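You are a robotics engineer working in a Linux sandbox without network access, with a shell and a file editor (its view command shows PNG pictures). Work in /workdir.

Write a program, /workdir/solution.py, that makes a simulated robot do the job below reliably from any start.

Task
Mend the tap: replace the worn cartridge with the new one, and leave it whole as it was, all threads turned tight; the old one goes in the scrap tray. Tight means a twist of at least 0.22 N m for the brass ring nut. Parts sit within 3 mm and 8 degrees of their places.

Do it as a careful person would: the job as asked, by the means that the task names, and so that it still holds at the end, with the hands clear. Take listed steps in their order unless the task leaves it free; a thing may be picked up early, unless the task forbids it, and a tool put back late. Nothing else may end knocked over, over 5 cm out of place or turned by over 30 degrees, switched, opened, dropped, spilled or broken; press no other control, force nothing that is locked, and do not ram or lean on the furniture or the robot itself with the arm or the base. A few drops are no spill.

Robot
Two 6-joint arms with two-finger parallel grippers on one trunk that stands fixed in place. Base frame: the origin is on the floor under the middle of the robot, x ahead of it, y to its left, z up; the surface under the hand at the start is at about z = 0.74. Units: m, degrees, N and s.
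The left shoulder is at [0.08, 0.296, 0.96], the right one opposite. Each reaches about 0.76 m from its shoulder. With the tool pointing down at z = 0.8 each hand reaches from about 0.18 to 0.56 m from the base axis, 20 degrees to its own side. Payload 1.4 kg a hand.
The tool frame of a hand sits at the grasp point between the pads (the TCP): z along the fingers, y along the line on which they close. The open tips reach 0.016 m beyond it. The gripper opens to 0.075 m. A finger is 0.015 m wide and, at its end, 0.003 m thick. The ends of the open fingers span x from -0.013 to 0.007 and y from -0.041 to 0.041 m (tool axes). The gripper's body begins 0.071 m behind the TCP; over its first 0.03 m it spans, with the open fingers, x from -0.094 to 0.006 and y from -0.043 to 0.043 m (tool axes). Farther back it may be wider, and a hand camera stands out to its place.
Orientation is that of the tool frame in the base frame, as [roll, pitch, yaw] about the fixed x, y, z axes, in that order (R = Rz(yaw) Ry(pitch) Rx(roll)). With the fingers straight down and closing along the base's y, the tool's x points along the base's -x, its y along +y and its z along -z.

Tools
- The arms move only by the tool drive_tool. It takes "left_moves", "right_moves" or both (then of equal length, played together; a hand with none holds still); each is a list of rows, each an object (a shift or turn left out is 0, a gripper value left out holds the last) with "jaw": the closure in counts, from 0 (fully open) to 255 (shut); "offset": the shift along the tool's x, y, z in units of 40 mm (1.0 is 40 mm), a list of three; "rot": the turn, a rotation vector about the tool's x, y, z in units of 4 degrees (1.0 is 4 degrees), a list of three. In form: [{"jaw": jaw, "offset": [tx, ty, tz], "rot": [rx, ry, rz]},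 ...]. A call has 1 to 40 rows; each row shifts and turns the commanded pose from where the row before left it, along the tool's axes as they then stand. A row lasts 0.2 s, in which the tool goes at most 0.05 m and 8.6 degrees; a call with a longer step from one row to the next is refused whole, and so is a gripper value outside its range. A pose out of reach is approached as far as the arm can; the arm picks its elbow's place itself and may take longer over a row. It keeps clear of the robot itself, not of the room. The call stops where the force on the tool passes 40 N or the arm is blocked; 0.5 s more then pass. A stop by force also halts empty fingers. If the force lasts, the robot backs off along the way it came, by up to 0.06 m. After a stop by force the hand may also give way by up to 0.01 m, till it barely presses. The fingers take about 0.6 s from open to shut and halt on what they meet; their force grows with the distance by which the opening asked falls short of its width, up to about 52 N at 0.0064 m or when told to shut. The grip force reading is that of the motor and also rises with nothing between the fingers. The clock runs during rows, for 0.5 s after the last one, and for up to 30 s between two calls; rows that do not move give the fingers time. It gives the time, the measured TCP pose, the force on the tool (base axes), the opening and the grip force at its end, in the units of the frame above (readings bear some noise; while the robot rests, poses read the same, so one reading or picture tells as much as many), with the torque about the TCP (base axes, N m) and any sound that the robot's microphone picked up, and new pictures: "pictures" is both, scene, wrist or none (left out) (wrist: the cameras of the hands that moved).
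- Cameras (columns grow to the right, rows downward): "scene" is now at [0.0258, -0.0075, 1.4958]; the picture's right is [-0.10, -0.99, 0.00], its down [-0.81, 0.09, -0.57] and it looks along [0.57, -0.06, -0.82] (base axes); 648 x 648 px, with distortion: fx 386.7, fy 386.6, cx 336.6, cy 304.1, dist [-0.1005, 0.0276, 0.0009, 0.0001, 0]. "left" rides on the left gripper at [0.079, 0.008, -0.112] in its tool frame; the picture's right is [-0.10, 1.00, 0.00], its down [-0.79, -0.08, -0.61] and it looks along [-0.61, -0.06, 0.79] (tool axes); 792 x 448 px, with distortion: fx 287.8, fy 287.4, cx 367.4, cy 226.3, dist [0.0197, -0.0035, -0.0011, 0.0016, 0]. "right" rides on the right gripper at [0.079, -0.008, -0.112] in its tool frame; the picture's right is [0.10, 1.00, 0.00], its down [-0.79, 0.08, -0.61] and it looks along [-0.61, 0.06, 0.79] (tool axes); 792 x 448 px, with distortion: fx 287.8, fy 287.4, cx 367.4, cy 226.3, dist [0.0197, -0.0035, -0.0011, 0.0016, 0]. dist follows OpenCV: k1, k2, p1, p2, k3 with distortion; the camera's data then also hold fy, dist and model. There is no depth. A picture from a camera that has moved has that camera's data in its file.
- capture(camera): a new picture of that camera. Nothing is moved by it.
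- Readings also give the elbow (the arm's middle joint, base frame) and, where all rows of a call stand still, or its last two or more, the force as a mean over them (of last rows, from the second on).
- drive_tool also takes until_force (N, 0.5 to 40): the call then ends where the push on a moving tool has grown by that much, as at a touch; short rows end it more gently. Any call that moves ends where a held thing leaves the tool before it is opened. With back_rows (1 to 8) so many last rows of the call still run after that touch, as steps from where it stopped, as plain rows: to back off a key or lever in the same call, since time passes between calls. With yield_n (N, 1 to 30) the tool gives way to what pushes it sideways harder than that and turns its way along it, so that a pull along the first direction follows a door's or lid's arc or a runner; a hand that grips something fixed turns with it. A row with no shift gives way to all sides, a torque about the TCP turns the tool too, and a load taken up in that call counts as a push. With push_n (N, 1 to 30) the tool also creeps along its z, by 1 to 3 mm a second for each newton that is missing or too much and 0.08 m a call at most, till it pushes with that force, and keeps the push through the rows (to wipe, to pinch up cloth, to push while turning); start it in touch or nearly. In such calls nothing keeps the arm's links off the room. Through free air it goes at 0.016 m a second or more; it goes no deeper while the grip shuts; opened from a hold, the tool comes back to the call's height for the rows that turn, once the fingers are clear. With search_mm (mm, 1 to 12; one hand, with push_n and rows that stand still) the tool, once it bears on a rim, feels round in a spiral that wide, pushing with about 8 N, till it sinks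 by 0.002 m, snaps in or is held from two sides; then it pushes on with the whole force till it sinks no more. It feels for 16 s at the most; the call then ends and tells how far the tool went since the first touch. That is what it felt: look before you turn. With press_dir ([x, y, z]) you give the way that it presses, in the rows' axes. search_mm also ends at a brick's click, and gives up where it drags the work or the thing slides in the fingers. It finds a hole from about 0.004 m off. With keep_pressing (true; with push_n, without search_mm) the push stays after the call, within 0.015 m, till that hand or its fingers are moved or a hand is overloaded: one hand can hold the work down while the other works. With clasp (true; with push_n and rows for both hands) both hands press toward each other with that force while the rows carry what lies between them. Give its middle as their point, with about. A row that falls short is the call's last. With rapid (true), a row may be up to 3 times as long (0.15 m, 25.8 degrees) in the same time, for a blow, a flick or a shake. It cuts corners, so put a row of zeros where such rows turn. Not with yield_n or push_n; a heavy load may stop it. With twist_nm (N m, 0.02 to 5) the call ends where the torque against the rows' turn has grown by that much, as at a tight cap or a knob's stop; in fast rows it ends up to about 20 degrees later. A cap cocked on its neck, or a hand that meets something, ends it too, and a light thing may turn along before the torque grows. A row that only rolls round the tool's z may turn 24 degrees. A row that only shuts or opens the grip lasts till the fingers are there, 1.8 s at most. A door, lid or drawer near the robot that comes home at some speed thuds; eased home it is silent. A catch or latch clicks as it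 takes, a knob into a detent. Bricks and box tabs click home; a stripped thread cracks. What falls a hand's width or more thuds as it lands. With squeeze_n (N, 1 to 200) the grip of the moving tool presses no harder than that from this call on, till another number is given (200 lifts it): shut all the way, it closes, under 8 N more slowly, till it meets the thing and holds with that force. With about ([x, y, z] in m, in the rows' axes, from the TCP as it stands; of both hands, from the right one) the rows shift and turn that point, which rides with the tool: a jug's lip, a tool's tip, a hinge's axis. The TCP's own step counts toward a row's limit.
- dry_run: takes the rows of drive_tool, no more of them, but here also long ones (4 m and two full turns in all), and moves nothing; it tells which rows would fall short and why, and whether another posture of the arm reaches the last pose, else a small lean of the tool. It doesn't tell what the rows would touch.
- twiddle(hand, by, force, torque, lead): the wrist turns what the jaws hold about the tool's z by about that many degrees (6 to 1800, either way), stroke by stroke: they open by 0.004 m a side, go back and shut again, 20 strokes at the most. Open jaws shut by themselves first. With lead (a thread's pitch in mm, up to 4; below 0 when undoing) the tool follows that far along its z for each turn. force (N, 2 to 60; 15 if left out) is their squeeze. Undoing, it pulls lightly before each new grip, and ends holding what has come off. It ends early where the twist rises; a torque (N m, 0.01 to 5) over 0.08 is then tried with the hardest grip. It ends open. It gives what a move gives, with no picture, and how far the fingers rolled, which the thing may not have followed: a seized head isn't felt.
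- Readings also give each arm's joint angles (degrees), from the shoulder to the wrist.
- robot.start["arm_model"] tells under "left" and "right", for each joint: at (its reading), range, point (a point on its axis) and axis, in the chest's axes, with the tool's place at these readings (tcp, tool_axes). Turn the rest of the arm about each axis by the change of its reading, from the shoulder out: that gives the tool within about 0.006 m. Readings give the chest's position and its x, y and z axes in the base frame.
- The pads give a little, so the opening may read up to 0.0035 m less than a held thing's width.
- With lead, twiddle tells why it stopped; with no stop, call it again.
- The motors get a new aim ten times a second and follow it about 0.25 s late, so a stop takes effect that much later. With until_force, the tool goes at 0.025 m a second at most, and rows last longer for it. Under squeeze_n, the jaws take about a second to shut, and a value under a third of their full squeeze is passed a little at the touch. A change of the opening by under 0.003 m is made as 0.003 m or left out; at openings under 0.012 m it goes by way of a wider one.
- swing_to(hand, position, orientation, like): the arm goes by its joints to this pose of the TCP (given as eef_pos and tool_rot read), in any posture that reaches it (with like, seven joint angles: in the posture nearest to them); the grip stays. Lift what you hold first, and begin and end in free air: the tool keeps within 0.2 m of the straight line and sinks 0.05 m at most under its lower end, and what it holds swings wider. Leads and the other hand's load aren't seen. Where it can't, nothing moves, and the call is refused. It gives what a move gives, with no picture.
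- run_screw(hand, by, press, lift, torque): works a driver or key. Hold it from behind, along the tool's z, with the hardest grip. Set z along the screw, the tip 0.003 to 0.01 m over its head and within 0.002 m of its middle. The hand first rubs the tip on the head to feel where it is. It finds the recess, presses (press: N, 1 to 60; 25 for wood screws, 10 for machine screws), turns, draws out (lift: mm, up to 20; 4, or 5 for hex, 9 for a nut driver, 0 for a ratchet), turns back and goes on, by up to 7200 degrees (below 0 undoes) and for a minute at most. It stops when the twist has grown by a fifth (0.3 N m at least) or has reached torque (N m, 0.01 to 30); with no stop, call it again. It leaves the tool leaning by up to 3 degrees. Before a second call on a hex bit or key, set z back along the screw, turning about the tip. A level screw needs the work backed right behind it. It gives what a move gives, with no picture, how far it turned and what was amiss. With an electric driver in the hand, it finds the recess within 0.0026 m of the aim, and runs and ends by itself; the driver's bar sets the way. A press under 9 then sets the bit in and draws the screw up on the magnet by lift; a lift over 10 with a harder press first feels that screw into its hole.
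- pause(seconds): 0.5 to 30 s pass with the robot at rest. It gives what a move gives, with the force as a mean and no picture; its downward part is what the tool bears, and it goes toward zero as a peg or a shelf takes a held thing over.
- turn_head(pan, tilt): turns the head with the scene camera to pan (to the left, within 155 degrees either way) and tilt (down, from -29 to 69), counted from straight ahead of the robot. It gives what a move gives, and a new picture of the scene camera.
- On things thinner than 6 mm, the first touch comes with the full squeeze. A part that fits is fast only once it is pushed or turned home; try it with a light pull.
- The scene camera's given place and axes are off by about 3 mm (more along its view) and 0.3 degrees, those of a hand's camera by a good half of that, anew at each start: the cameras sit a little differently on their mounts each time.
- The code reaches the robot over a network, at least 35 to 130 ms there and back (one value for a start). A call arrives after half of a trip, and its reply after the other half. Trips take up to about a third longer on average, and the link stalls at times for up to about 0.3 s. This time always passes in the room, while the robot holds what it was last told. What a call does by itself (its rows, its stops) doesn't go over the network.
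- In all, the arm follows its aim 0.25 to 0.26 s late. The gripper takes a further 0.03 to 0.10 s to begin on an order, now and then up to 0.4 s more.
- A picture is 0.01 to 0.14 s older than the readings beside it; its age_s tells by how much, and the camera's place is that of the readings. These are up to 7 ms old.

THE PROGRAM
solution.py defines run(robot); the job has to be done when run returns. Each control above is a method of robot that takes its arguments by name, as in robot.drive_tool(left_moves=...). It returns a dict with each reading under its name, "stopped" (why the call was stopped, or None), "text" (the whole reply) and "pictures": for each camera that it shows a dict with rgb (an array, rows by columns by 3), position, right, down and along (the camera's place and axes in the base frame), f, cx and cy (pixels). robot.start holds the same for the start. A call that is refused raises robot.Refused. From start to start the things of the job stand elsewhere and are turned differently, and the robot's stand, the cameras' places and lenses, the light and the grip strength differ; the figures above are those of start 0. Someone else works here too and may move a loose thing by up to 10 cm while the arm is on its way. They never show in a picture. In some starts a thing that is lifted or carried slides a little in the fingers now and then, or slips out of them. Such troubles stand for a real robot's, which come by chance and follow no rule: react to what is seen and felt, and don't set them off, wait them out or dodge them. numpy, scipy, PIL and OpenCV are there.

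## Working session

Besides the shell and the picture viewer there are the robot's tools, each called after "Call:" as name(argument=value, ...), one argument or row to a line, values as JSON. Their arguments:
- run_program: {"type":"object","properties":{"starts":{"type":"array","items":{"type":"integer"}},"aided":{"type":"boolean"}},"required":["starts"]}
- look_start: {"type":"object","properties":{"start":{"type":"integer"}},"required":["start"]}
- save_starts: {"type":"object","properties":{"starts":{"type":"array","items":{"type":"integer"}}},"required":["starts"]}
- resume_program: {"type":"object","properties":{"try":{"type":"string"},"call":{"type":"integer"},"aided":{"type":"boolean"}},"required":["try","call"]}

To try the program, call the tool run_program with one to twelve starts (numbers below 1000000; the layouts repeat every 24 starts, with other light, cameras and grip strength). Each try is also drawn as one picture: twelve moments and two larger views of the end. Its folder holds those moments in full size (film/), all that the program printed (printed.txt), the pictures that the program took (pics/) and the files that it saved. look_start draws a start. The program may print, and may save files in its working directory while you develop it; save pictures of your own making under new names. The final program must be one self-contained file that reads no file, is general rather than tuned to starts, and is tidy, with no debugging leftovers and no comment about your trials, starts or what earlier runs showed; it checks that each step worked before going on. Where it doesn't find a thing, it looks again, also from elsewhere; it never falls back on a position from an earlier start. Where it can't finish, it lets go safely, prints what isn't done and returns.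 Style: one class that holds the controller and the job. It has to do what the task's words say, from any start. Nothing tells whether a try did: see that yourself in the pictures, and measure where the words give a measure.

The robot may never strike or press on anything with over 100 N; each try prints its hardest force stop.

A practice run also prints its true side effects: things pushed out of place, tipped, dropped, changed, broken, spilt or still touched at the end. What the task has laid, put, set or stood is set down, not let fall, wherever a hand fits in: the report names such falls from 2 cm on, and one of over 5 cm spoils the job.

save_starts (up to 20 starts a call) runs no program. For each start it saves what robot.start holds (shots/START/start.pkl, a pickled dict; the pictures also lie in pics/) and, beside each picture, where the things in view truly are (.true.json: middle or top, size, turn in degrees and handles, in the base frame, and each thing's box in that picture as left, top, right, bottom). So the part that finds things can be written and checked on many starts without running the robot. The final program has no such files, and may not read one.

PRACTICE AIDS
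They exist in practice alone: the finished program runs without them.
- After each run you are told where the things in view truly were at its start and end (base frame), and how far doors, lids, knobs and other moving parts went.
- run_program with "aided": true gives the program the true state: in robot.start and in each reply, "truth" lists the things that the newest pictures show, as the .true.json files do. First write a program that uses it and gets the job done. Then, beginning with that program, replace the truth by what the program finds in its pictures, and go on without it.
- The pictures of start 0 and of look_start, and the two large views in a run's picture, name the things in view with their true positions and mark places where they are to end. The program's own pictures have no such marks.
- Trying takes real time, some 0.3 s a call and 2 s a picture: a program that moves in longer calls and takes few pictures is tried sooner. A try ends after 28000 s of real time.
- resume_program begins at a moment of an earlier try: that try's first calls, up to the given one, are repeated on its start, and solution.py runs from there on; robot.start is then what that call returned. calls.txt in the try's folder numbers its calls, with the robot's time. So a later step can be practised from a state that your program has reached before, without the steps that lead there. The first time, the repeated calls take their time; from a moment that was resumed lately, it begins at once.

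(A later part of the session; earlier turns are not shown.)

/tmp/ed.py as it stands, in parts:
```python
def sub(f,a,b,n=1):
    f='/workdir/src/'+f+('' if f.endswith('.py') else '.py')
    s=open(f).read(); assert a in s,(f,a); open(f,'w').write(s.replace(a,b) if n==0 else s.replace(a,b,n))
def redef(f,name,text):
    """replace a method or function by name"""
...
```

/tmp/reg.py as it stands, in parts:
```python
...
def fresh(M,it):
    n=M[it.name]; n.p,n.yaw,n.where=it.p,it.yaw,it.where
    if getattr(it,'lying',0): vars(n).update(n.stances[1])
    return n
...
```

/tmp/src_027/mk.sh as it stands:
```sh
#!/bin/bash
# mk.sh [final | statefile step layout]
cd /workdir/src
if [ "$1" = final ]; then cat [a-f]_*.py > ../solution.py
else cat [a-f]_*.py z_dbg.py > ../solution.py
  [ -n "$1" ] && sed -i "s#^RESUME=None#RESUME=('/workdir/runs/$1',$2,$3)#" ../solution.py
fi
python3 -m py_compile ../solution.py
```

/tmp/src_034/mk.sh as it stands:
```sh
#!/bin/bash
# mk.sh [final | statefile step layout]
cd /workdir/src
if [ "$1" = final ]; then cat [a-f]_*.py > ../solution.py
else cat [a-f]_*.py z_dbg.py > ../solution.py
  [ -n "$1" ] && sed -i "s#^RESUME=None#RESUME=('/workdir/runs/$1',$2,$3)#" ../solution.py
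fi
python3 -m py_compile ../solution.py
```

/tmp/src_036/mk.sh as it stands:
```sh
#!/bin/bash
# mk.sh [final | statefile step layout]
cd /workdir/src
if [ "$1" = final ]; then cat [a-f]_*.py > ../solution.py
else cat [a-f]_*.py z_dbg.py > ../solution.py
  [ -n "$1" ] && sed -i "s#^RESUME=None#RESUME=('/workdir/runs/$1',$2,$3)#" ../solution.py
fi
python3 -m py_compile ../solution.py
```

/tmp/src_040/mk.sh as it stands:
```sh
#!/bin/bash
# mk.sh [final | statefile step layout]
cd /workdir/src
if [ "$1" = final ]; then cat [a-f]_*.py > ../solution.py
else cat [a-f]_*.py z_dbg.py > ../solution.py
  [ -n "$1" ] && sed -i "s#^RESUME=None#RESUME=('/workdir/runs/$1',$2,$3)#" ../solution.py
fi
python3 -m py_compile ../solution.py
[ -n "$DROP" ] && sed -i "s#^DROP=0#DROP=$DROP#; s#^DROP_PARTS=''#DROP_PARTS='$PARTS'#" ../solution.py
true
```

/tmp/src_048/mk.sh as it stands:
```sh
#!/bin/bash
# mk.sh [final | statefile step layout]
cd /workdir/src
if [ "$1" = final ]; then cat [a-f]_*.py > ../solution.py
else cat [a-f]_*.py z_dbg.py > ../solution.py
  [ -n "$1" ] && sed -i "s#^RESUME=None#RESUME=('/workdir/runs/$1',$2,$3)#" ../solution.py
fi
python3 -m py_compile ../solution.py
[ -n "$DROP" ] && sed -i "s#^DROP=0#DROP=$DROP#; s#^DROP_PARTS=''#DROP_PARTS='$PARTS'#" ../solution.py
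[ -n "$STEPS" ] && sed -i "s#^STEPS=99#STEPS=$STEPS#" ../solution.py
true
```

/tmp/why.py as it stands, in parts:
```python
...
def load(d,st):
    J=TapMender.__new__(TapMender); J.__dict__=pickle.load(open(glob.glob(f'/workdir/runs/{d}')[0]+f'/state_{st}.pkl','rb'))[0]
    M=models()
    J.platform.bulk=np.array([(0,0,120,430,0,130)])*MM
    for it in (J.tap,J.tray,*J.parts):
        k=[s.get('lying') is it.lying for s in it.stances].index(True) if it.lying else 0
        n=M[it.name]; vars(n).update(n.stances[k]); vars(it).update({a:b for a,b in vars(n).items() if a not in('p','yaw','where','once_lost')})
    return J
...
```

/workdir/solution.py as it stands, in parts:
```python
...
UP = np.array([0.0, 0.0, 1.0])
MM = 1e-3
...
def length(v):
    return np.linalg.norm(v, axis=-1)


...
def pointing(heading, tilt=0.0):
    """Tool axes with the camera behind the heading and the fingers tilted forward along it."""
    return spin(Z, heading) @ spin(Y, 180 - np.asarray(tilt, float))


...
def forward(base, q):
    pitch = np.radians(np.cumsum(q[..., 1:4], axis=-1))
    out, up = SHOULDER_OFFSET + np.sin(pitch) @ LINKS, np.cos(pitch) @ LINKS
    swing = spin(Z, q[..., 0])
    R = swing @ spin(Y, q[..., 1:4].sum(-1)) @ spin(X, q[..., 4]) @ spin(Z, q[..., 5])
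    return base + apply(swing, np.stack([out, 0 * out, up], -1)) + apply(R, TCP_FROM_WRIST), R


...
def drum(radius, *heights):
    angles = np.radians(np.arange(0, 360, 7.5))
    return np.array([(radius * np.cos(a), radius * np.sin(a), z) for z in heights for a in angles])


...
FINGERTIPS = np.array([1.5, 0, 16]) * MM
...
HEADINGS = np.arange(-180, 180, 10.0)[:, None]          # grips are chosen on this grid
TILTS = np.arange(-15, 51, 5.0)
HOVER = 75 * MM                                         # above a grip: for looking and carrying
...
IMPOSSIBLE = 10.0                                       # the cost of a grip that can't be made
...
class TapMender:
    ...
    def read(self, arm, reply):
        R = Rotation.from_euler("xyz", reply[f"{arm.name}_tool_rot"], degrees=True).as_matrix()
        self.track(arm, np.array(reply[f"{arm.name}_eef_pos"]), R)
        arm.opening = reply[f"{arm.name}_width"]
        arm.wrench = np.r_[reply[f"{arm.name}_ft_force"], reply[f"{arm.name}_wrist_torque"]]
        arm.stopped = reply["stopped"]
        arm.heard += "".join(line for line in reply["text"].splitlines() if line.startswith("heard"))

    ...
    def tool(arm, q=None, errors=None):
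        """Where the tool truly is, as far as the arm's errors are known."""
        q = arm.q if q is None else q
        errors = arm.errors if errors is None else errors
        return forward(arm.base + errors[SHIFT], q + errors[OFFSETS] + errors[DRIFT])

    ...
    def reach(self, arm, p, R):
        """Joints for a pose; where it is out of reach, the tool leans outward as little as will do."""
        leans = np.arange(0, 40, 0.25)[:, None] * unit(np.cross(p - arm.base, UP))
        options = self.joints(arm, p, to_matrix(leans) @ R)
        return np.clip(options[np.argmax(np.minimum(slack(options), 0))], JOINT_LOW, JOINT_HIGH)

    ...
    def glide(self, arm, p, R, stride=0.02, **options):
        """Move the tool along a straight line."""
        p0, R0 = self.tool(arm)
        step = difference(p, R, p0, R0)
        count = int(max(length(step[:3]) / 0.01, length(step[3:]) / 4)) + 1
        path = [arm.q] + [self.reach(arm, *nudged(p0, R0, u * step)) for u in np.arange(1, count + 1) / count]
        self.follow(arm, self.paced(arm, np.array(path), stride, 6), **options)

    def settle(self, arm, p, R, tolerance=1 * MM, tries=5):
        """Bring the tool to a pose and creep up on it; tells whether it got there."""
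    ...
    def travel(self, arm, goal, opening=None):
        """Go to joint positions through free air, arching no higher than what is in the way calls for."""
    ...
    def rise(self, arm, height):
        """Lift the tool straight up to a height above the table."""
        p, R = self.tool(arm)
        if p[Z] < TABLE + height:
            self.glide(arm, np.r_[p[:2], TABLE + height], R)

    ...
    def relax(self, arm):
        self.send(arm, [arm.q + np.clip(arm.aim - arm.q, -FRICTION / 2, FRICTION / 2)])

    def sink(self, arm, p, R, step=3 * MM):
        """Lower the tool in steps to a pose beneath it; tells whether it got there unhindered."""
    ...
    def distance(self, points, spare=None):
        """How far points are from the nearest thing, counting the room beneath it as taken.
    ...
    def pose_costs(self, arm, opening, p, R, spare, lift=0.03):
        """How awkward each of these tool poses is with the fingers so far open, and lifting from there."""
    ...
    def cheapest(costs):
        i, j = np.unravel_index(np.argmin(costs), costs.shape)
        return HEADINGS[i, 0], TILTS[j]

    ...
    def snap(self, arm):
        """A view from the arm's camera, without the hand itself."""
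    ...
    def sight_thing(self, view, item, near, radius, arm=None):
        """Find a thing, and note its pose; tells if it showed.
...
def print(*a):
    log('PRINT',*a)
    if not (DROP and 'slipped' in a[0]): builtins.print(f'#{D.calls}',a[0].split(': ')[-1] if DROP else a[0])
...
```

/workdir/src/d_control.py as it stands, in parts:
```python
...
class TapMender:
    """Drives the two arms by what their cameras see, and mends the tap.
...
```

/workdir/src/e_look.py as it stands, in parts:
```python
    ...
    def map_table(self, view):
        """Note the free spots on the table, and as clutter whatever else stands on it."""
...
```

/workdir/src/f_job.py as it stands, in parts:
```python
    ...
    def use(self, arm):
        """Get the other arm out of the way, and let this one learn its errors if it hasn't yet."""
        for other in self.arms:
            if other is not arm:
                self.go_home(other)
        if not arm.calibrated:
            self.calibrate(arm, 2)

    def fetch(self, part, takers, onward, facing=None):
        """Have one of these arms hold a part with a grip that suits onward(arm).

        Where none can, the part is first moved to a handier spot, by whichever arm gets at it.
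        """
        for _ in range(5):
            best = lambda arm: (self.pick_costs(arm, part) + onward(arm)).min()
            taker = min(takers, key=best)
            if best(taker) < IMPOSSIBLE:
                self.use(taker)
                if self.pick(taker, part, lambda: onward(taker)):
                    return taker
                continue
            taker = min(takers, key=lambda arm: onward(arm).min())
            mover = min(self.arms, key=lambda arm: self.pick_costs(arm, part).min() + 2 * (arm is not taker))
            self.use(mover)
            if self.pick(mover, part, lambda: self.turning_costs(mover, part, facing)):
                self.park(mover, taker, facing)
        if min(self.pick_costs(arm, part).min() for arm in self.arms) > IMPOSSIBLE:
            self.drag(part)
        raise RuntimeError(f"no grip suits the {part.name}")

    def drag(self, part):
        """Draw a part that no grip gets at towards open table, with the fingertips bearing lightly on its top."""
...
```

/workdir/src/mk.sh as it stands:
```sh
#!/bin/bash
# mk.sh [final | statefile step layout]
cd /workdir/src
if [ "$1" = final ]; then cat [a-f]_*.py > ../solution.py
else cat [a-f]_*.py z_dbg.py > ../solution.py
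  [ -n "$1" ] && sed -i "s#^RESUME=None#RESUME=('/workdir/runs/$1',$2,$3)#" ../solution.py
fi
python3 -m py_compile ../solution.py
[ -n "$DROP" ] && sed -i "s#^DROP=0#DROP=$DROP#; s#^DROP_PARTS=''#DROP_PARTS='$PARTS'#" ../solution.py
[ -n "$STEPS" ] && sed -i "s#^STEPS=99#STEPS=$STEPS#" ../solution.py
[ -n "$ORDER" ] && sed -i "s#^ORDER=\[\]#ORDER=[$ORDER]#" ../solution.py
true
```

```bash
cd /workdir; src/pv 0.7 2 052_start105:1,2,3,4; python3 - <<'E'
import pickle,numpy as np,sys
np.set_printoptions(precision=2,suppress=True,linewidth=200)
sys.path.insert(0,'/workdir/runs/052_start105')
import os; os.chdir('/tmp')
import solution as S
looks,moves=pickle.load(open('/workdir/runs/052_start105/looks.pkl','rb'))
for m in moves:
    if 398<=m[0]<=408:
        b=np.array([0.06,-0.3,0.96])
        print(m[0],m[1],S.forward(b,m[3])[0]*1e3,'aim',S.forward(b,m[4])[0]*1e3,m[3],m[4]-m[3],m[5][:3],m[6],m[7])
E
```

```text
398 right [ 581.2 -444.7  794.2] aim [ 576.1 -445.2  782.1] [-9.  47.1 77.5 16.  28.9 29.6] [-0.3  1.1  0.2  0.1 -0.7 -0.2] [4.4 0.1 0.2] 1 False
399 right [ 577.8 -445.5  789. ] aim [ 571.2 -444.9  778.1] [-9.2 47.6 77.4 16.7 28.7 30.1] [-0.3  0.8  0.4  0.6 -0.7  0.2] [ 0.3 -0.1  1.3] 1 False
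400 right [ 578.4 -444.8  787.4] aim [ 574.3 -443.7  776.4] [-9.2 47.8 77.6 16.1 28.6 29.9] [-0.1  1.   0.4 -0.4 -0.6 -0.5] [-1.7  1.   2.2] 1 False
401 right [ 578.9 -444.5  785.4] aim [ 573.7 -442.8  773.8] [-9.1 48.  77.8 15.5 28.7 29.8] [ 0.1  1.1  0.4 -0.1 -0.2 -0.4] [1.1 0.3 1.8] 1 False
402 right [ 579.4 -443.   784.2] aim [ 573.4 -440.7  771.1] [-8.9 48.2 77.9 15.1 28.7 29.7] [ 0.1  1.3  0.1  0.4 -0.1 -0.1] [-3.  -0.7  2.2] 1 False
403 right [ 580.3 -442.5  784.1] aim [ 575.8 -438.8  770.5] [-8.7 48.4 77.6 15.1 29.1 29.8] [ 0.2  1.5 -0.1  0.5 -0.4  0.2] [-5.2 -0.3  2.7] 1 False
404 right [ 579.6 -444.8  783.7] aim [ 570.5 -440.4  765.1] [-9.1 48.4 77.7 15.1 28.9 29.7] [ 0.1  1.6  0.4  0.7 -0.6  0.4] [-2.5  0.7  3.7] 1 False
405 right [ 579.5 -445.6  783.5] aim [ 567.9 -443.   762.1] [-9.1 48.4 77.6 15.1 28.9 29.7] [-0.2  1.8  0.6  0.8 -0.8  0.5] [-0.5  0.8  3.9] 1 False
406 right [ 564.9 -431.4  798.1] aim [ 533.3 -385.   767.8] [-6.  43.5 86.6  8.1 35.8 33.5] [ 3.6 -0.2  2.6  7.9 -4.2  2.5] [  9.9 -13.1  -0.5] 12 False
407 right [ 564.8 -436.6  800.8] aim [ 564.5 -430.1  798.7] [-6.4 43.4 86.8  7.3 36.6 33.4] [ 0.4 -0.1 -0.1  0.9 -1.   0.2] [-0.1 -1.1 -0.4] 1 False
408 right [ 564.2 -435.   845.4] aim [ 567.1 -430.4  852.4] [-6.3 37.4 85.1 15.  36.3 33.5] [ 0.3 -0.7 -0.6  1.1 -0.7  0.2] [-0.7 -0.4 -0.9] 3 False
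```

View /tmp/m.png

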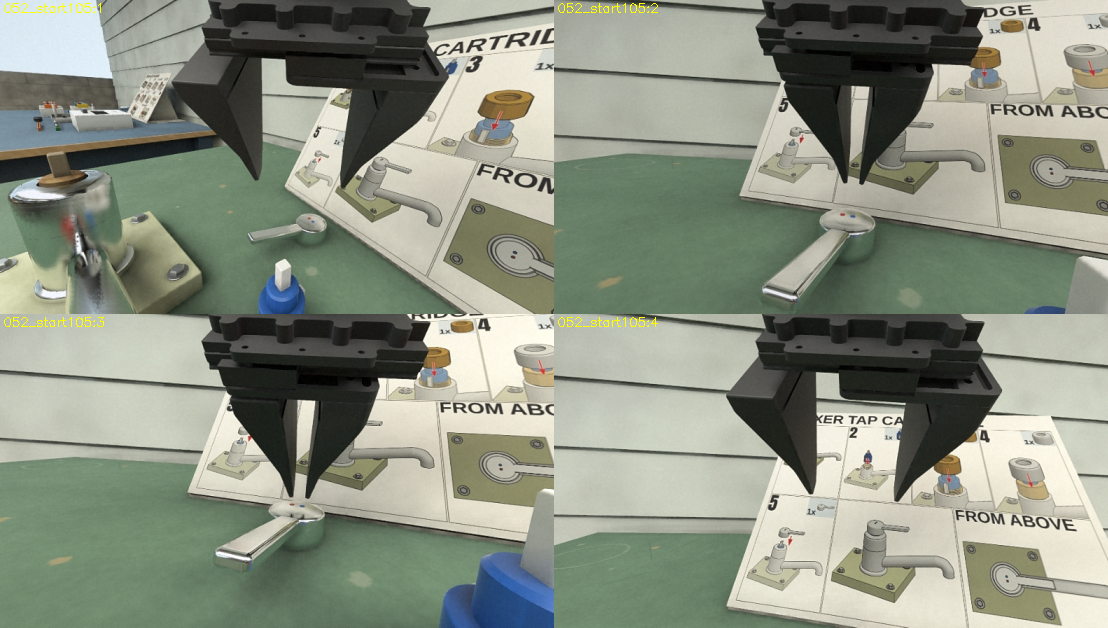

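```bash
cd /workdir; cat /tmp/ed.py; cp -r src /tmp/src_052; python3 - <<'E'
exec(open('/tmp/ed.py').read())
redef('f_job.py','drag','''    def drag(self, part):
        """Draw a part that no grip gets at towards open table, with the fingertips bearing lightly on its top."""
        def over(shift, R):
            return part.p + part.bulk[0, -1] * UP + shift - R @ FINGERTIPS, R

        def costs(arm, shift):
            return self.pose_costs(arm, 8 * MM, *over(shift, pointing(HEADINGS, TILTS)), part.p)

        arm = min(self.arms, key=lambda arm: costs(arm, 0).min())
        shifts = drum(50, 0)[::3] * MM
        goals = part.p + shifts
        room = np.minimum(self.distance(np.linspace(part.p, goals, 7), part.p), 0.07).mean(0)
        effort = length(goals[:, None] - self.spots).min(1) + abs(length((goals - arm.base)[:, :2]) - 0.36)
        awkward = costs(arm, 0) + [np.maximum(costs(arm, shift / 2), costs(arm, shift)) for shift in shifts]
        way = np.argmin(awkward.min((1, 2)) + 50 * effort - 100 * room)
        if awkward[way].min() > IMPOSSIBLE:
            return
        R = pointing(*self.cheapest(awkward[way]))
        self.use(arm)
        self.travel(arm, self.reach(arm, *over(HOVER * UP, R)), 8 * MM)
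        for height in (25 * MM, 10 * MM):
            self.settle(arm, *over(height * UP, R), 2 * MM, tries=3)
            self.sight_thing(self.snap(arm), part, part.p, 0, arm)
        self.sink(arm, *over(-8 * MM * UP, R))
        self.glide(arm, self.tool(arm)[0] + shifts[way], R, stride=0.006, free=False, load=4)
        self.relax(arm)
        self.rise(arm, part.bulk[0, -1] + HOVER)
        part.p, part.where = part.p + shifts[way], "lost"
''')
E
ls runs/050_start103/state* runs/050_start106/state* runs/039_start66/state*; STEPS=1 src/mk.sh 050_start105/state_387.pkl 8 9,1; grep -n "^RESUME" solution.py; grep -n "^RESUME\|^ORDER\|^STEPS" runs/052_start105/solution.py
```

```text
def sub(f,a,b,n=1):
    f='/workdir/src/'+f+('' if f.endswith('.py') else '.py')
    s=open(f).read(); assert a in s,(f,a); open(f,'w').write(s.replace(a,b) if n==0 else s.replace(a,b,n))
def redef(f,name,text):
    """replace a method or function by name"""
    import re
    f='/workdir/src/'+f+('' if f.endswith('.py') else '.py')
    s=open(f).read()
    m=re.search(r'^( *)def '+name+r'\(',s,re.M); assert m,(f,name)
    ind=m.group(1); i=m.start()
    m2=re.compile(r'\n+(?=^ {0,%d}\S)'%len(ind),re.M).search(s,m.end())
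    j=m2.start() if m2 else len(s.rstrip('\n'))
    s=s[:i]+text.strip('\n')+s[j:] if text.strip() else s[:i].rstrip('\n')+s[j:]
    open(f,'w').write(s)
runs/039_start66/state_165.pkl
runs/039_start66/state_187.pkl
runs/039_start66/state_202.pkl
runs/039_start66/state_217.pkl
runs/039_start66/state_220.pkl
runs/039_start66/state_240.pkl
runs/039_start66/state_243.pkl
runs/039_start66/state_261.pkl
runs/039_start66/state_264.pkl
runs/039_start66/state_284.pkl
runs/039_start66/state_343.pkl
runs/039_start66/state_404.pkl
runs/039_start66/state_47.pkl
runs/039_start66/state_487.pkl
runs/039_start66/state_542.pkl
runs/039_start66/state_70.pkl
runs/039_start66/state_9.pkl
runs/039_start66/state_98.pkl
runs/050_start103/state_112.pkl
runs/050_start103/state_115.pkl
runs/050_start103/state_118.pkl
runs/050_start103/state_121.pkl
runs/050_start103/state_124.pkl
runs/050_start103/state_27.pkl
runs/050_start103/state_36.pkl
runs/050_start103/state_47.pkl
runs/050_start103/state_51.pkl
runs/050_start103/state_9.pkl
runs/050_start103/state_92.pkl
runs/050_start106/state_127.pkl
runs/050_start106/state_140.pkl
runs/050_start106/state_176.pkl
runs/050_start106/state_190.pkl
runs/050_start106/state_194.pkl
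runs/050_start106/state_22.pkl
runs/050_start106/state_26.pkl
runs/050_start106/state_277.pkl
runs/050_start106/state_295.pkl
runs/050_start106/state_309.pkl
runs/050_start106/state_313.pkl
runs/050_start106/state_316.pkl
runs/050_start106/state_319.pkl
runs/050_start106/state_42.pkl
runs/050_start106/state_85.pkl
runs/050_start106/state_9.pkl
1857:RESUME=('/workdir/runs/050_start105/state_387.pkl',8,9,1)
1855:RESUME=('/workdir/runs/050_start105/state_387.pkl',8,9,1)
1856:STEPS=1
1857:ORDER=[]
```

Call:
resume_program(
  try="050_start105",
  call=387,
  aided=true,
)

```text
start 105: the program ran to its end; ended at 699 s after 217 calls; force stops 0; side effects: mt lever was dropped, not set down; picture: runs/053_start105/film.png
truly, at the start (base frame, m): new cartridge middle [0.476, -0.414, 0.773], turned 31.0 degrees; chrome dome middle [0.523, -0.24, 0.832], turned -135.0 degrees; tap lever middle [0.5, -0.263, 0.871], turned -135.0 degrees; worn cartridge middle [0.522, -0.24, 0.838], turned -135.0 degrees; scrap tray top [0.373, -0.356, 0.744], turned 150.0 degrees; scrap tray middle [0.373, -0.356, 0.755], turned 150.0 degrees; leaflet middle [0.601, -0.612, 0.873], turned -148.0 degrees
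truly, at the end (base frame, m): new cartridge middle [0.476, -0.414, 0.773], turned 31.0 degrees; chrome dome middle [0.523, -0.24, 0.832], turned -135.0 degrees; tap lever middle [0.501, -0.264, 0.871], turned -133.0 degrees; scrap tray top [0.373, -0.356, 0.744], turned 150.0 degrees; scrap tray middle [0.373, -0.356, 0.755], turned 150.0 degrees; leaflet middle [0.601, -0.612, 0.873], turned -148.0 degrees
#406 Setback while fitting the lever: no grip suits the lever
#433 Setback while fitting the lever: no grip suits the lever
#456 Setback while fitting the lever: no grip suits the lever
#462 Setback while fitting the lever: the lever is another way up than it seemed
#480 Setback while fitting the lever: no grip suits the lever
#505 Setback while fitting the lever: no grip suits the lever
#526 Setback while fitting the lever: no grip suits the lever
#604 The tap is mended.
```

```bash
cd /workdir; src/lg 053_start105 | grep -E "drag|sink|rise\(right,0.10|sight_thing.*True|PRINT|grasp|stand" | cut -c1-170 | head -70; cat > /tmp/mv.py <<'E'
import pickle,numpy as np,sys,glob,os
np.set_printoptions(precision=1,suppress=True,linewidth=200)
d=glob.glob('/workdir/runs/'+sys.argv[1])[0]
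sys.path.insert(0,d); os.chdir('/tmp')
import solution as S
looks,moves=pickle.load(open(d+'/looks.pkl','rb'))
rs=[tuple(map(int,a.split('-'))) for a in sys.argv[2:]]
for m in moves:
    if any(a<=m[0]<=b for a,b in rs):
        b=np.array([0.06,-0.3 if m[1]=='right' else 0.3,0.96])
        print(m[0],m[1][0],S.forward(b,m[3])[0]*1e3,'aim',S.forward(b,m[4])[0]*1e3,'lead',m[4]-m[3],'F',m[5][:3],m[6],m[7])
E
python3 /tmp/mv.py 053_start105 402-405 429-432 452-455
```

```text
  > drag(lever) #390 t425.1
    sight_thing(lever,0,right) pic 1 True [(76, 0.81)] [64.9 -211.6 0.] 119 ERR [-0.8 0.8 0.] yaw -0.3 tilt 0.0/0
    sight_thing(lever,0,right) pic 2 True [(62, 0.71)] [64.9 -209.3 0.] 117 ERR [-0.9 3.1 0.] yaw -1.6 tilt 0.0/0
    sink(right) False #403 t440.1 r p[65.3 -199.5 38.2] h-90 tl45.6,0.3 w8.4 F[-1.1 0. 2.6] Tz0.03
    rise(right,0.101) #406 t444.8 r p[22.7 -184. 99.3] h-91 tl44.9,2.4 w8.4 F[-0.7 -0.2 -1.5] Tz-0.02
PRINT Setback while fitting the lever: no grip suits the lever
      sight_thing(lever,0.13,right) pic 3 True [..] [64.9 -213.2 0.] 120 ERR [0.2 -1.9 0.] yaw -3.0 tilt 0.0/0
  > drag(lever) #410 t448.1
    sight_thing(lever,0,right) pic 4 True [(80, 0.81)] [65.1 -209. 0.] 122 ERR [0.4 2.3 0.] yaw -0.6 tilt 0.0/0
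    sight_thing(lever,0,right) pic 5 True [(65, 0.71)] [64.9 -206.1 0.] 122 ERR [-0.3 4.9 0.] yaw -2.5 tilt 0.0/0
    sink(right) False #430 t468.9 r p[67.2 -196.3 38.4] h-90 tl45.2,0.6 w7.6 F[8.8 0.8 3.] Tz0.04
    rise(right,0.101) #433 t473.8 r p[33.3 -181.9 102.9] h-91 tl45.1,2.9 w7.8 F[2.8 0.1 -2.1] Tz-0.01
PRINT Setback while fitting the lever: no grip suits the lever
      sight_thing(lever,0.22,right) pic 7 True [..] [61.5 -213. 0.] 123 ERR [-3.2 -2.8 0.] yaw 0.0 tilt 0.0/0
      sight_thing(lever,0.13,right) pic 8 True [..] [63.9 -211.1 0.] 122 ERR [-0.8 -0.8 0.] yaw -0.6 tilt 0.0/0
  > drag(lever) #441 t488.4
    sight_thing(lever,0,right) pic 9 True [(79, 0.81)] [65.2 -209.3 0.] 122 ERR [0.5 1. 0.] yaw -0.6 tilt 0.0/0
    sight_thing(lever,0,right) pic 10 True [(67, 0.74)] [64.4 -204.1 0.] 120 ERR [-0.3 6.2 0.] yaw -2.5 tilt 0.0/0
    sink(right) False #453 t504.5 r p[64.6 -193.1 38.8] h-90 tl45.2,-0.1 w8.9 F[7.3 3. 5.2] Tz-0.02
    rise(right,0.101) #456 t509.2 r p[34.4 -179.1 99.3] h-92 tl45.1,4.6 w9.2 F[-1.2 0.4 -2.1] Tz-0.04
PRINT Setback while fitting the lever: no grip suits the lever
      sight_thing(lever,0.13,right) pic 11 True [..] [64.7 -207.6 0.] 140 LYING1 ERR [1. 2.7 0.] yaw 17.0 tilt 0.0/0
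    > stand_up(lever) #460 t512.5
          sight_thing(lever,0.13,right) pic 12 True [..] [64. -210.3 0.] 123 ERR [0.3 -0.1 0.] yaw 0.3 tilt 0.0/0
PRINT Setback while fitting the lever: the lever is another way up than it seemed
  > drag(lever) #465 t523.0
    sight_thing(lever,0,right) pic 13 True [(80, 0.83)] [64.6 -208.2 0.] 123 ERR [0.9 2.1 0.] yaw -0.4 tilt 0.0/0
    sight_thing(lever,0,right) pic 14 True [(64, 0.7)] [64.6 -204.4 0.] 121 ERR [0.9 5.9 0.] yaw -2.0 tilt 0.0/0
    sink(right) False #477 t536.9 r p[64.9 -194.7 39.3] h-90 tl45.0,-0.0 w8.1 F[-4.8 0.5 1.3] Tz0.04
    rise(right,0.101) #480 t541.5 r p[30.8 -180.7 99.8] h-92 tl45.7,3.2 w8.1 F[-1.5 -0.4 -1.9] Tz-0.03
PRINT Setback while fitting the lever: no grip suits the lever
      sight_thing(lever,0.22,right) pic 16 True [..] [62.1 -212.6 0.] 124 ERR [-1.6 -2.3 0.] yaw 0.8 tilt 0.0/0
      sight_thing(lever,0.13,right) pic 17 True [..] [64.3 -210.6 0.] 123 ERR [0.6 -0.4 0.] yaw 0.0 tilt 0.0/0
  > drag(lever) #488 t556.1
    sight_thing(lever,0,right) pic 18 True [(81, 0.84)] [64.4 -207.2 0.] 122 ERR [0.7 3.1 0.] yaw -0.7 tilt 0.0/0
    sight_thing(lever,0,right) pic 19 True [(63, 0.72)] [64. -205.7 0.] 122 ERR [0.3 4.6 0.] yaw -1.5 tilt 0.0/0
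    sink(right) False #502 t573.4 r p[64.3 -195.6 36.8] h-90 tl44.8,0.1 w8.1 F[-10.8 0.7 2.6] Tz0.00
    rise(right,0.101) #505 t578.1 r p[28.7 -182.7 100.7] h-91 tl45.5,3.9 w8.1 F[-2.1 0.4 -2.4] Tz-0.02
PRINT Setback while fitting the lever: no grip suits the lever
      sight_thing(lever,0.22,right) pic 21 True [..] [61.1 -212.3 0.] 120 ERR [-2.2 -2.2 0.] yaw 0.4 tilt 0.0/0
      sight_thing(lever,0.13,right) pic 22 True [..] [63.3 -209.7 0.] 119 ERR [0.1 0.4 0.] yaw -0.8 tilt 0.0/0
  > drag(lever) #513 t592.6
    sight_thing(lever,0,right) pic 23 True [(57, 0.66)] [63.5 -209.1 0.] 120 ERR [0.2 1.1 0.] yaw -0.2 tilt 0.0/0
    sight_thing(lever,0,right) pic 24 True [(52, 0.65)] [62.2 -205.1 0.] 119 ERR [-1. 5. 0.] yaw -1.0 tilt 0.0/0
    sink(right) False #523 t606.6 r p[61.9 -194.6 38.4] h-80 tl45.1,0.2 w8.6 F[-0.6 2.1 4.2] Tz0.03
    rise(right,0.101) #526 t611.5 r p[17.5 -195.5 98.6] h-81 tl44.4,2.0 w8.6 F[-1.3 -1.2 -2.1] Tz-0.04
PRINT Setback while fitting the lever: no grip suits the lever
      sight_thing(lever,0.22,right) pic 26 True [..] [58.8 -211.9 0.] 119 ERR [-3. -2.5 0.] yaw 0.0 tilt 0.0/0
      sight_thing(lever,0.13,right) pic 27 True [..] [62. -210.3 0.] 119 ERR [0.3 -0.8 0.] yaw -0.3 tilt 0.0/0
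    sight_thing(lever,0,right) pic 28 True [(65, 0.81)] [61.2 -209. 0.] 118 ERR [-0.6 0.4 0.] yaw -0.5 tilt 0.0/0
    grasp(right,lever) #539 t631.2 r p[58.6 -205.4 17.4] h-60 tl40.0,-0.0 w41.3 F[-1.6 -0.2 1.8] Tz0.02
      sink(right) False #551 t643.3 r p[-139.2 98.2 17.4] h-70 tl39.1,0.1 w41.3 F[-0.3 3.5 7.3] Tz0.04
      sight_thing(lever,0.13,right) pic 32 True [..] [-135.7 92. 0.] 107 ERR [1.3 2. 0.] yaw -1.0 tilt 0.0/0
    sight_thing(lever,0,right) pic 33 True [(57, 0.92)] [-136. 93.4 0.] 106 ERR [0.9 3.3 0.] yaw -1.8 tilt 0.0/0
    sight_thing(lever,0,right) pic 34 True [(56, 0.81)] [-136.7 93.2 0.] 107 ERR [0.3 3.1 0.] yaw -0.7 tilt 0.0/0
    grasp(right,lever) #563 t661.4 r p[-135.6 96.3 20.3] h140 tl5.1,-0.5 w40.8 F[2.5 1. -0.2] Tz0.00
    sink(right) True #596 t691.2 r p[0.6 -0.4 139.2] h-102 tl5.5,-1.1 w40.8 F[-3.4 1.1 -0.7] Tz-0.01
  sink(right) True #598 t692.7 r p[1.1 -0. 136.7] h-102 tl5.5,0.1 w40.8 F[-2.1 -1.1 2.1] Tz-0.03
PRINT The tap is mended.
402 r [ 587.9 -436.3  783.7] aim [ 582.5 -431.   767.7] lead [ 0.   1.6 -0.3  0.7 -1.9  0.5] F [1.9 0.7 2.2] 1 False
403 r [ 587.2 -438.5  783.4] aim [ 581.  -434.2  764.7] lead [-0.3  2.1 -0.9  1.1 -2.4  0.4] F [-1.1  0.   2.6] 1 False
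404 r [ 547.6 -420.   776.5] aim [ 535.3 -407.6  769.6] lead [ 0.8  0.   0.7  2.5 -2.  -0.7] F [ 6.9 -0.8 -0.1] 10 False
405 r [ 547.6 -421.   776.5] aim [ 546.  -418.8  775.2] lead [ 0.1  0.1 -0.2  0.6 -0.3 -0.2] F [4.8 0.2 0.1] 1 False
429 r [ 589.  -432.8  783.3] aim [ 573.4 -427.7  760.3] lead [ 0.3  1.5  2.   0.6 -0.6  0.2] F [-1.5  0.3  2.6] 1 False
430 r [ 589.2 -433.6  783.6] aim [ 571.3 -428.1  757.4] lead [ 0.2  1.8  2.   0.9 -0.7  0.4] F [8.8 0.8 3. ] 1 False
431 r [ 552.7 -417.7  781.5] aim [ 536.5 -406.5  771. ] lead [ 0.8 -0.2  2.2  1.5 -1.5 -0.6] F [ 9.4 -1.8 -0.9] 10 False
432 r [ 553.3 -419.2  781.8] aim [ 551.8 -416.6  782.1] lead [ 0.2 -0.2  0.1  0.5 -0.3 -0.1] F [-4.5  0.2 -0.4] 1 False
452 r [ 585.1 -432.3  783.4] aim [ 582.7 -436.3  769.3] lead [-0.6  1.   1.  -1.7 -0.6  0.1] F [-9.7  1.1  3.6] 1 False
453 r [ 585.6 -432.7  783.7] aim [ 583.2 -437.3  768.2] lead [-0.7  1.2  0.9 -1.8 -0.8  0. ] F [7.3 3.  5.2] 1 False
454 r [ 555.8 -414.7  780.8] aim [ 533.7 -402.9  771. ] lead [ 0.7 -0.   1.5  3.8 -1.8 -1.5] F [ 8.5 -1.3  0.5] 10 False
455 r [ 557.2 -416.1  781.3] aim [ 554.4 -413.5  779.9] lead [ 0.2 -0.   0.2  0.6 -0.4 -0.3] F [-4.   0.1  1.2] 1 False
```

```bash
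cd /workdir; python3 - <<'E'
exec(open('/tmp/ed.py').read())
redef('f_job.py','drag','''    def shove(self, part):
        """Push a part that no grip gets at towards open table, with the fingertips from the side."""
        def tips_at(shift, R):
            return part.p + shift + 10 * MM * UP - R @ FINGERTIPS, R

        def costs(arm, shift, spare):
            return self.pose_costs(arm, 15 * MM, *tips_at(shift, pointing(HEADINGS, TILTS)), spare)

        arm = min(self.arms, key=lambda arm: costs(arm, 0, part.p).min())
        ways = drum(1, 0)[::3]
        starts, ends, goals = -42 * MM * ways, 20 * MM * ways, part.p + 45 * MM * ways
        room = np.minimum(self.distance(np.linspace(part.p, goals, 7), part.p), 0.06).mean(0)
        effort = length(goals[:, None] - self.spots).min(1) + abs(length((goals - arm.base)[:, :2]) - 0.36)
        awkward = np.array([np.max([costs(arm, start, None), costs(arm, 0, part.p), costs(arm, end, part.p)], axis=0)
                            for start, end in zip(starts, ends)])
        best = np.argmin(awkward.min((1, 2)) + 50 * effort - 100 * room)
        if awkward[best].min() > IMPOSSIBLE:
            return
        R = pointing(*self.cheapest(awkward[best]))
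        self.use(arm)
        self.travel(arm, self.reach(arm, *tips_at(starts[best] + HOVER * UP, R)), 15 * MM)
        for height in (40 * MM, 0):
            self.sight_thing(self.snap(arm), part, part.p, 0, arm)
            self.settle(arm, *tips_at(starts[best] + height * UP, R), 2 * MM, tries=3)
        self.glide(arm, *tips_at(ends[best], R), stride=0.006)
        self.glide(arm, *tips_at(0, R))
        self.rise(arm, part.bulk[0, -1] + HOVER)
        part.p, part.where = goals[best], "lost"
''')
sub('f_job.py','self.drag(part)','self.shove(part)')
sub('z_dbg.py',"'drag'","'shove'")
E
STEPS=1 src/mk.sh 050_start105/state_387.pkl 8 9,1
```

```text
(no output)
```

Call:
resume_program(
  try="050_start105",
  call=387,
  aided=true,
)

```text
start 105: the program ran to its end; ended at 538 s after 103 calls; force stops 0; side effects: mt lever was dropped, not set down; picture: runs/054_start105/film.png
truly, at the start (base frame, m): new cartridge middle [0.476, -0.414, 0.773], turned 31.0 degrees; chrome dome middle [0.523, -0.24, 0.832], turned -135.0 degrees; tap lever middle [0.5, -0.263, 0.871], turned -135.0 degrees; worn cartridge middle [0.522, -0.24, 0.838], turned -135.0 degrees; scrap tray top [0.373, -0.356, 0.744], turned 150.0 degrees; scrap tray middle [0.373, -0.356, 0.755], turned 150.0 degrees; leaflet middle [0.601, -0.612, 0.873], turned -148.0 degrees
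truly, at the end (base frame, m): new cartridge middle [0.476, -0.414, 0.773], turned 31.0 degrees; chrome dome middle [0.523, -0.24, 0.832], turned -135.0 degrees; tap lever middle [0.501, -0.264, 0.871], turned -134.0 degrees; scrap tray top [0.373, -0.356, 0.744], turned 150.0 degrees; scrap tray middle [0.373, -0.356, 0.755], turned 150.0 degrees; leaflet middle [0.601, -0.612, 0.873], turned -148.0 degrees
#398 Setback while fitting the lever: no grip suits the lever
#490 The tap is mended.
```

```bash
cd /workdir; src/lg 054_start105 | cut -c1-170 | head -40; STEPS=1 src/mk.sh 050_start103/state_118.pkl 0 7,1
```

```text
> recover() #387 t0
  rise(left,0.168) #388 t423.4 l p[-491. 814.3 263.2] h96 tl11.0,-0.3 w75.1 F[-0.2 0.6 1.1] Tz0.00
  rise(right,0.168) #390 t425.1 r p[-39.8 -181.3 169.] h-10 tl35.6,0.1 w58.3 F[-0.3 0.8 -2.5] Tz0.00
> put_on(lever) #390 t425.1
  > pick(right,lever) #390 t425.1
  > pick(right,lever) #390 t425.1
  > pick(right,lever) #390 t425.1
  > pick(right,lever) #390 t425.1
  > pick(right,lever) #390 t425.1
  > shove(lever) #390 t425.1
    travel(right,0.015) #391 t430.9 r p[95.6 -191.6 97.7] h-50 tl45.3,0.5 w15.4 F[-5.7 0.6 -0.6] Tz0.04
    sight_thing(lever,0,right) pic 1 True [(32, 0.65)] [63.1 -211.9 0.] 119 ERR [-2.7 0.5 0.] yaw 0.1 tilt 0.0/0
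    settle(right,0.002) True #393 t432.2 r p[96.7 -187.3 63.] h-50 tl44.9,0.3 w15.4 F[0.3 0.3 1.2] Tz0.03
    sight_thing(lever,0,right) pic 2 True [(54, 0.69)] [62.3 -210.9 0.] 118 ERR [-3.4 1.5 0.] yaw -0.5 tilt 0.0/0
    settle(right,0.002) True #395 t433.4 r p[94.2 -186.6 22.1] h-50 tl45.0,-0.2 w15.4 F[-0.5 -0.7 2.3] Tz0.09
    rise(right,0.101) #398 t438.8 r p[47.7 -202.5 98.] h-50 tl43.9,-1.2 w15.4 F[-3.7 0.6 -1.8] Tz-0.02
PRINT Setback while fitting the lever: no grip suits the lever
> recover() #398 t438.8
  rise(left,0.168) #399 t439.6 l p[-491. 814.3 263.2] h96 tl11.0,-0.3 w75.1 F[-1. -0.3 -0.6] Tz0.05
  rise(right,0.168) #401 t441.9 r p[48.6 -201.3 166.5] h-50 tl44.0,-1.2 w57.8 F[-2.9 -0.1 -3.] Tz0.02
  > retrieve(lever) #401 t441.9
    > find(right,lever) #401 t441.9
      sight_thing(lever,0.13,right) pic 3 False [..]
      travel(right) #403 t447.0 r p[-70.4 -189.3 141.6] h-20 tl30.5,-0.1 w57.8 F[-0.1 0.7 1.2] Tz-0.02
      sight_thing(lever,0.22,right) pic 4 True [..] [24.1 -237.9 0.] 100 ERR [-2.6 -2.9 0.] yaw 0.2 tilt 0.0/0
> put_on(lever) #404 t447.0
  > pick(right,lever) #404 t447.0
    travel(right,0.065) #405 t452.6 r p[23.2 -234.1 94.] h-60 tl45.1,0.2 w64.8 F[-2. 0. 0.4] Tz0.04
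    > find(right,lever) #405 t452.6
      sight_thing(lever,0.13,right) pic 5 True [..] [23.5 -234.7 0.] 99 ERR [-3.1 0.3 0.] yaw -1.0 tilt 0.0/0
    settle(right,0.0025) True #407 t455.9 r p[19.8 -229.6 57.8] h-60 tl44.9,-0.0 w64.8 F[0.1 -1. 1.7] Tz0.06
    sight_thing(lever,0,right) pic 6 True [(54, 0.59)] [22.2 -232.7 0.] 101 ERR [-4.4 2.3 0.] yaw 0.5 tilt 0.0/0
    settle(right,0.0015) True #409 t457.2 r p[20.3 -229.5 17.1] h-60 tl45.1,0.0 w64.8 F[-0.2 0. 1.7] Tz-0.05
    sight_thing(lever,0,right) pic 7 False [(14, 0.17)]
    settle(right) False #415 t461.1 r p[20. -228.6 18.9] h-60 tl45.1,-0.1 w64.8 F[3.1 -1.6 -2.1] Tz-0.05
    grasp(right,lever) #416 t462.6 r p[19.9 -228.4 18.9] h-60 tl45.0,-0.1 w41.3 F[3.4 -0.5 0.3] Tz-0.03
    rise(right,0.0937) #418 t465.0 r p[18.8 -233.2 88.1] h-60 tl43.6,-1.5 w41.3 F[2.3 0.5 -3.] Tz-0.08
    sight_held(right) pic 8 False [(8, 0.15), (12, 0.2)] hold [9.9 -0. 16.8] x [-0. 0.3 -3.1 -3.5 5.8 7.] ERR [-3.9 3.8 2.] yaw 1.5 tilt 2.0/2
  > park(right,right,0) #419 t465.0
     carry zmax 189 room 16
```

Call:
resume_program(
  try="050_start103",
  call=118,
  aided=true,
)

```text
start 103: the program ran to its end; ended at 237 s after 63 calls; force stops 0; side effects: none; picture: runs/055_start103/film.png
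truly, at the start (base frame, m): new cartridge middle [0.529, 0.197, 0.773], turned 127.0 degrees; chrome dome middle [0.49, 0.35, 0.832], turned -90.0 degrees; tap lever middle [0.49, 0.318, 0.871], turned -90.0 degrees; scrap tray top [0.445, -0.191, 0.744], turned -54.0 degrees; 60 mm tile wedge middle [0.305, -0.26, 0.746], turned -99.0 degrees; scrap tray middle [0.445, -0.191, 0.755], turned -54.0 degrees
truly, at the end (base frame, m): new cartridge middle [0.529, 0.197, 0.773], turned 127.0 degrees; chrome dome middle [0.49, 0.35, 0.832], turned -90.0 degrees; tap lever middle [0.388, 0.527, 0.757], turned 36.0 degrees; worn cartridge middle [0.489, 0.35, 0.838], turned -90.0 degrees; scrap tray top [0.445, -0.191, 0.744], turned -54.0 degrees
#131 Setback while recovering: no grip suits the lever
#140 Setback while recovering: the lever is no longer where it was
#149 Setback while recovering: the lever is no longer where it was
#181 The tap is mended.
```

```bash
cd /workdir; src/lg 055_start103 | cut -c1-170 | head -60
```

```text
> recover() #118 t0
  rise(left,0.168) #119 t162.0 l p[-43.6 85.1 192.] h-40 tl8.1,5.7 w58.1 F[3.1 1.3 0.3] Tz-0.09
  rise(right,0.168) #120 t162.8 r p[-453.5 -916.9 263.1] h-96 tl10.2,-0.6 w75.0 F[-0.1 -0.8 -0.3] Tz0.01
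  > retrieve(lever) #120 t162.8
    > find(left,lever) #120 t162.8
      sight_tap(left) pic 1 True [(104, 0.93)] x [-0.1 0.1 0.4 -0. 0. -0.] p [-43.6 84.7 191.9]
      sight_thing(lever,0.13,left) pic 1 True [..] [47.2 98.1 0.] -4 LYING3 ERR [-2.4 -3.6 13.] yaw -1.2 tilt 0.0/90
    > stand_up(lever) #121 t162.8
      > pick(left,lever) #121 t162.8
        travel(left,0.049) #122 t166.8 l p[43.8 103.1 119.8] h-9 tl35.4,1.0 w49.1 F[1.2 0.9 2.4] Tz0.02
        > find(left,lever) #122 t166.8
          sight_tap(left) pic 2 True [(33, 0.73)] x [-0.4 1.3 -0.7 0.2 0. 0.] p [44.7 102.1 119.9]
          sight_thing(lever,0.13,left) pic 2 True [..] [47.4 97.9 0.] -4 LYING3 ERR [-2.2 -3.8 13.] yaw -1.0 tilt 0.0/90
      > pick(left,lever) #123 t166.8
      > pick(left,lever) #123 t166.8
      > pick(left,lever) #123 t166.8
      > pick(left,lever) #123 t166.8
      > shove(lever) #123 t166.8
        travel(left,0.015) #124 t172.2 l p[-2.8 99.9 100.3] h-10 tl25.0,-0.1 w15.1 F[-0.7 -0.1 1.1] Tz0.05
        sight_thing(lever,0,left) pic 3 True [(14, 0.64)] [47.6 96.3 0.] -4 LYING3 ERR [-2. -5.4 13.] yaw -1.1 tilt 0.0/90
        settle(left,0.002) True #126 t173.6 l p[-0.8 98.1 62.4] h-10 tl24.8,-0.1 w15.1 F[-0.1 0.5 1.] Tz-0.05
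        sight_thing(lever,0,left) pic 4 False [(5, 0.62)]
        settle(left,0.002) True #128 t175.0 l p[0.1 97. 23.6] h-10 tl24.8,-0.1 w15.1 F[-0.2 0.3 1.] Tz-0.08
        rise(left,0.116) #131 t180.8 l p[42.2 97.3 117.3] h-10 tl25.4,0.0 w15.1 F[-0.6 0. -2.1] Tz0.06
PRINT Setback while recovering: no grip suits the lever
> recover() #131 t180.8
  rise(left,0.168) #133 t183.5 l p[42.7 98.3 171.4] h-10 tl25.8,0.2 w57.5 F[-2.4 -1.8 -2.] Tz0.03
  rise(right,0.168) #134 t184.4 r p[-453.5 -916.8 263.2] h-96 tl10.2,-0.6 w75.0 F[-0.4 -1.1 0.6] Tz-0.01
  > retrieve(lever) #134 t184.4
    > find(left,lever) #134 t184.4
      sight_tap(left) pic 5 True [(42, 0.95)] x [1.4 0.6 0.3 0.1 -0.2 -0.1] p [41.8 97.9 170.7]
      sight_thing(lever,0.13,left) pic 5 True [..] [89.5 95.8 0.] -15 LYING3 ERR [-2.9 -4. 13.] yaw -0.6 tilt 0.0/90
    > stand_up(lever) #135 t184.4
      > pick(left,lever) #135 t184.4
        travel(left,0.049) #136 t187.6 l p[91.9 97.4 124.1] h-10 tl20.8,0.6 w49.6 F[1.5 1.3 1.8] Tz-0.03
        > find(left,lever) #136 t187.6
          sight_tap(left) pic 6 True [(38, 0.78)] x [-1.8 0.8 -1.2 0.1 0.4 0.3] p [94.7 96.2 127.]
          sight_thing(lever,0.13,left) pic 6 True [..] [77.9 99.3 0.] -16 LYING3 ERR [-14.6 -0.5 13.] yaw -2.3 tilt 0.0/90
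        settle(left,0.0025) True #138 t190.5 l p[75.3 100.5 65.6] h-20 tl19.9,-0.3 w49.6 F[-0.2 -0.7 0.9] Tz0.03
        sight_thing(lever,0,left) pic 7 True [(27, 0.69)] [93.1 96.3 0.] -15 LYING3 ERR [0.7 -3.6 13.] yaw -0.7 tilt 0.0/90
        rise(left,0.114) #140 t191.9 l p[71.3 99.6 105.9] h-20 tl19.0,-0.8 w49.6 F[-0.8 -0.8 -2.2] Tz0.02
PRINT Setback while recovering: the lever is no longer where it was
> recover() #140 t191.9
  rise(left,0.168) #142 t194.5 l p[72.1 100.5 165.2] h-20 tl21.1,0.7 w57.5 F[7.5 1.8 -0.7] Tz0.07
  rise(right,0.168) #143 t195.3 r p[-453.6 -916.8 263.3] h-96 tl10.2,-0.6 w75.0 F[0.7 -0.4 0.6] Tz0.00
  > retrieve(lever) #143 t195.3
    > find(left,lever) #143 t195.3
      sight_tap(left) pic 8 True [(45, 0.82)] x [2.8 0.9 1.3 0.1 -0.4 -0.1] p [70.6 100.2 165.5]
      sight_thing(lever,0.13,left) pic 8 True [..] [89.9 96.3 0.] -15 LYING3 ERR [-2.5 -3.5 13.] yaw -1.0 tilt 0.0/90
    > stand_up(lever) #144 t195.3
      > pick(left,lever) #144 t195.3
        travel(left,0.049) #145 t198.5 l p[87.8 96.4 117.] h-10 tl20.3,0.5 w49.6 F[-7.4 -1.9 0.3] Tz-0.09
        > find(left,lever) #145 t198.5
          sight_tap(left) pic 9 True [(36, 0.77)] x [-0.6 1.2 -0.3 0.1 0.1 0.1] p [88.4 94.9 116.9]
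          sight_thing(lever,0.13,left) pic 9 True [..] [77. 99.2 0.] -17 LYING3 ERR [-15.5 -0.7 13.] yaw -3.0 tilt 0.0/90
        settle(left,0.0025) True #147 t201.9 l p[77. 100.9 68.3] h-20 tl20.7,0.4 w49.6 F[5.4 1.5 -0.1] Tz0.06
        sight_thing(lever,0,left) pic 10 True [(27, 0.69)] [91.4 96.1 0.] -15 LYING3 ERR [-1.1 -3.8 13.] yaw -0.9 tilt 0.0/90
        rise(left,0.114) #149 t203.2 l p[76.8 101.6 110.9] h-20 tl20.1,0.2 w49.6 F[-0.1 0.1 -3.3] Tz0.03
PRINT Setback while recovering: the lever is no longer where it was
> recover() #149 t203.2
```

```bash
cd /workdir; STEPS=1 src/mk.sh 039_start66/state_217.pkl 5 18,1
```

```text
(no output)
```

Call:
resume_program(
  try="039_start66",
  call=217,
  aided=true,
)

```text
start 66: the program crashed; ended at 300 s after 0 calls; force stops 0; side effects: none; picture: runs/056_start66/film.png
truly, at the start (base frame, m): new cartridge middle [0.539, 0.038, 0.773], turned 75.0 degrees; chrome dome middle [0.49, 0.35, 0.832], turned -90.0 degrees; tap lever middle [0.49, 0.318, 0.871], turned -90.0 degrees; scrap tray top [0.378, -0.091, 0.744], turned -92.0 degrees; 60 mm tile wedge middle [0.305, -0.26, 0.746], turned -99.0 degrees; scrap tray middle [0.378, -0.091, 0.755], turned -92.0 degrees
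truly, at the end (base frame, m): new cartridge middle [0.655, 0.317, 0.757], turned 90.0 degrees; brass ring nut middle [0.274, 0.582, 0.753], turned -85.0 degrees; chrome dome middle [0.385, 0.178, 0.757], turned 178.0 degrees; worn cartridge middle [0.378, -0.092, 0.777], turned -80.0 degrees; scrap tray top [0.378, -0.091, 0.744], turned -92.0 degrees; leaflet middle [0.846, 0.144, 0.873], turned -92.0 degrees
Traceback (most recent call last):
  File "solution.py", line 1875, in run
    j.map_table(make_view(pic)); job.grid,job.bare=j.grid,j.bare
    ~~~~~~~~~~~^^^^^^^^^^^^^^^^
  File "solution.py", line 1061, in map_table
    self.blank_known(view)
    ~~~~~~~~~~~~~~~~^^^^^^
  File "solution.py", line 1039, in blank_known
    for box in boxes(item) if item is not sought else ():
               ~~~~~^^^^^^
  File "solution.py", line 185, in boxes
    for x, y, half_length, half_width, radius, top in item.bulk]
        ^^^^^^^^^^^^^^^^^^^^^^^^^^^^^^^^^^^^^^^^^^
ValueError: not enough values to unpack (expected 6, got 5)
```

```bash
cd /workdir; src/lg 056_start66 | cut -c1-170 | head -60
```

```text
(no output)
```

```bash
cd /workdir; python3 - <<'E'
exec(open('/tmp/ed.py').read())
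sub('z_dbg.py',"            j.map_table(","            j.platform=fresh.platform; f2=TapMender(job.robot)\n            for a,b in zip([j.tap,j.tray,*j.parts],[f2.tap,f2.tray,*f2.parts]): a.bulk=b.bulk\n            j.map_table(")
E
STEPS=1 src/mk.sh 039_start66/state_217.pkl 5 18,1
```

```text
(no output)
```

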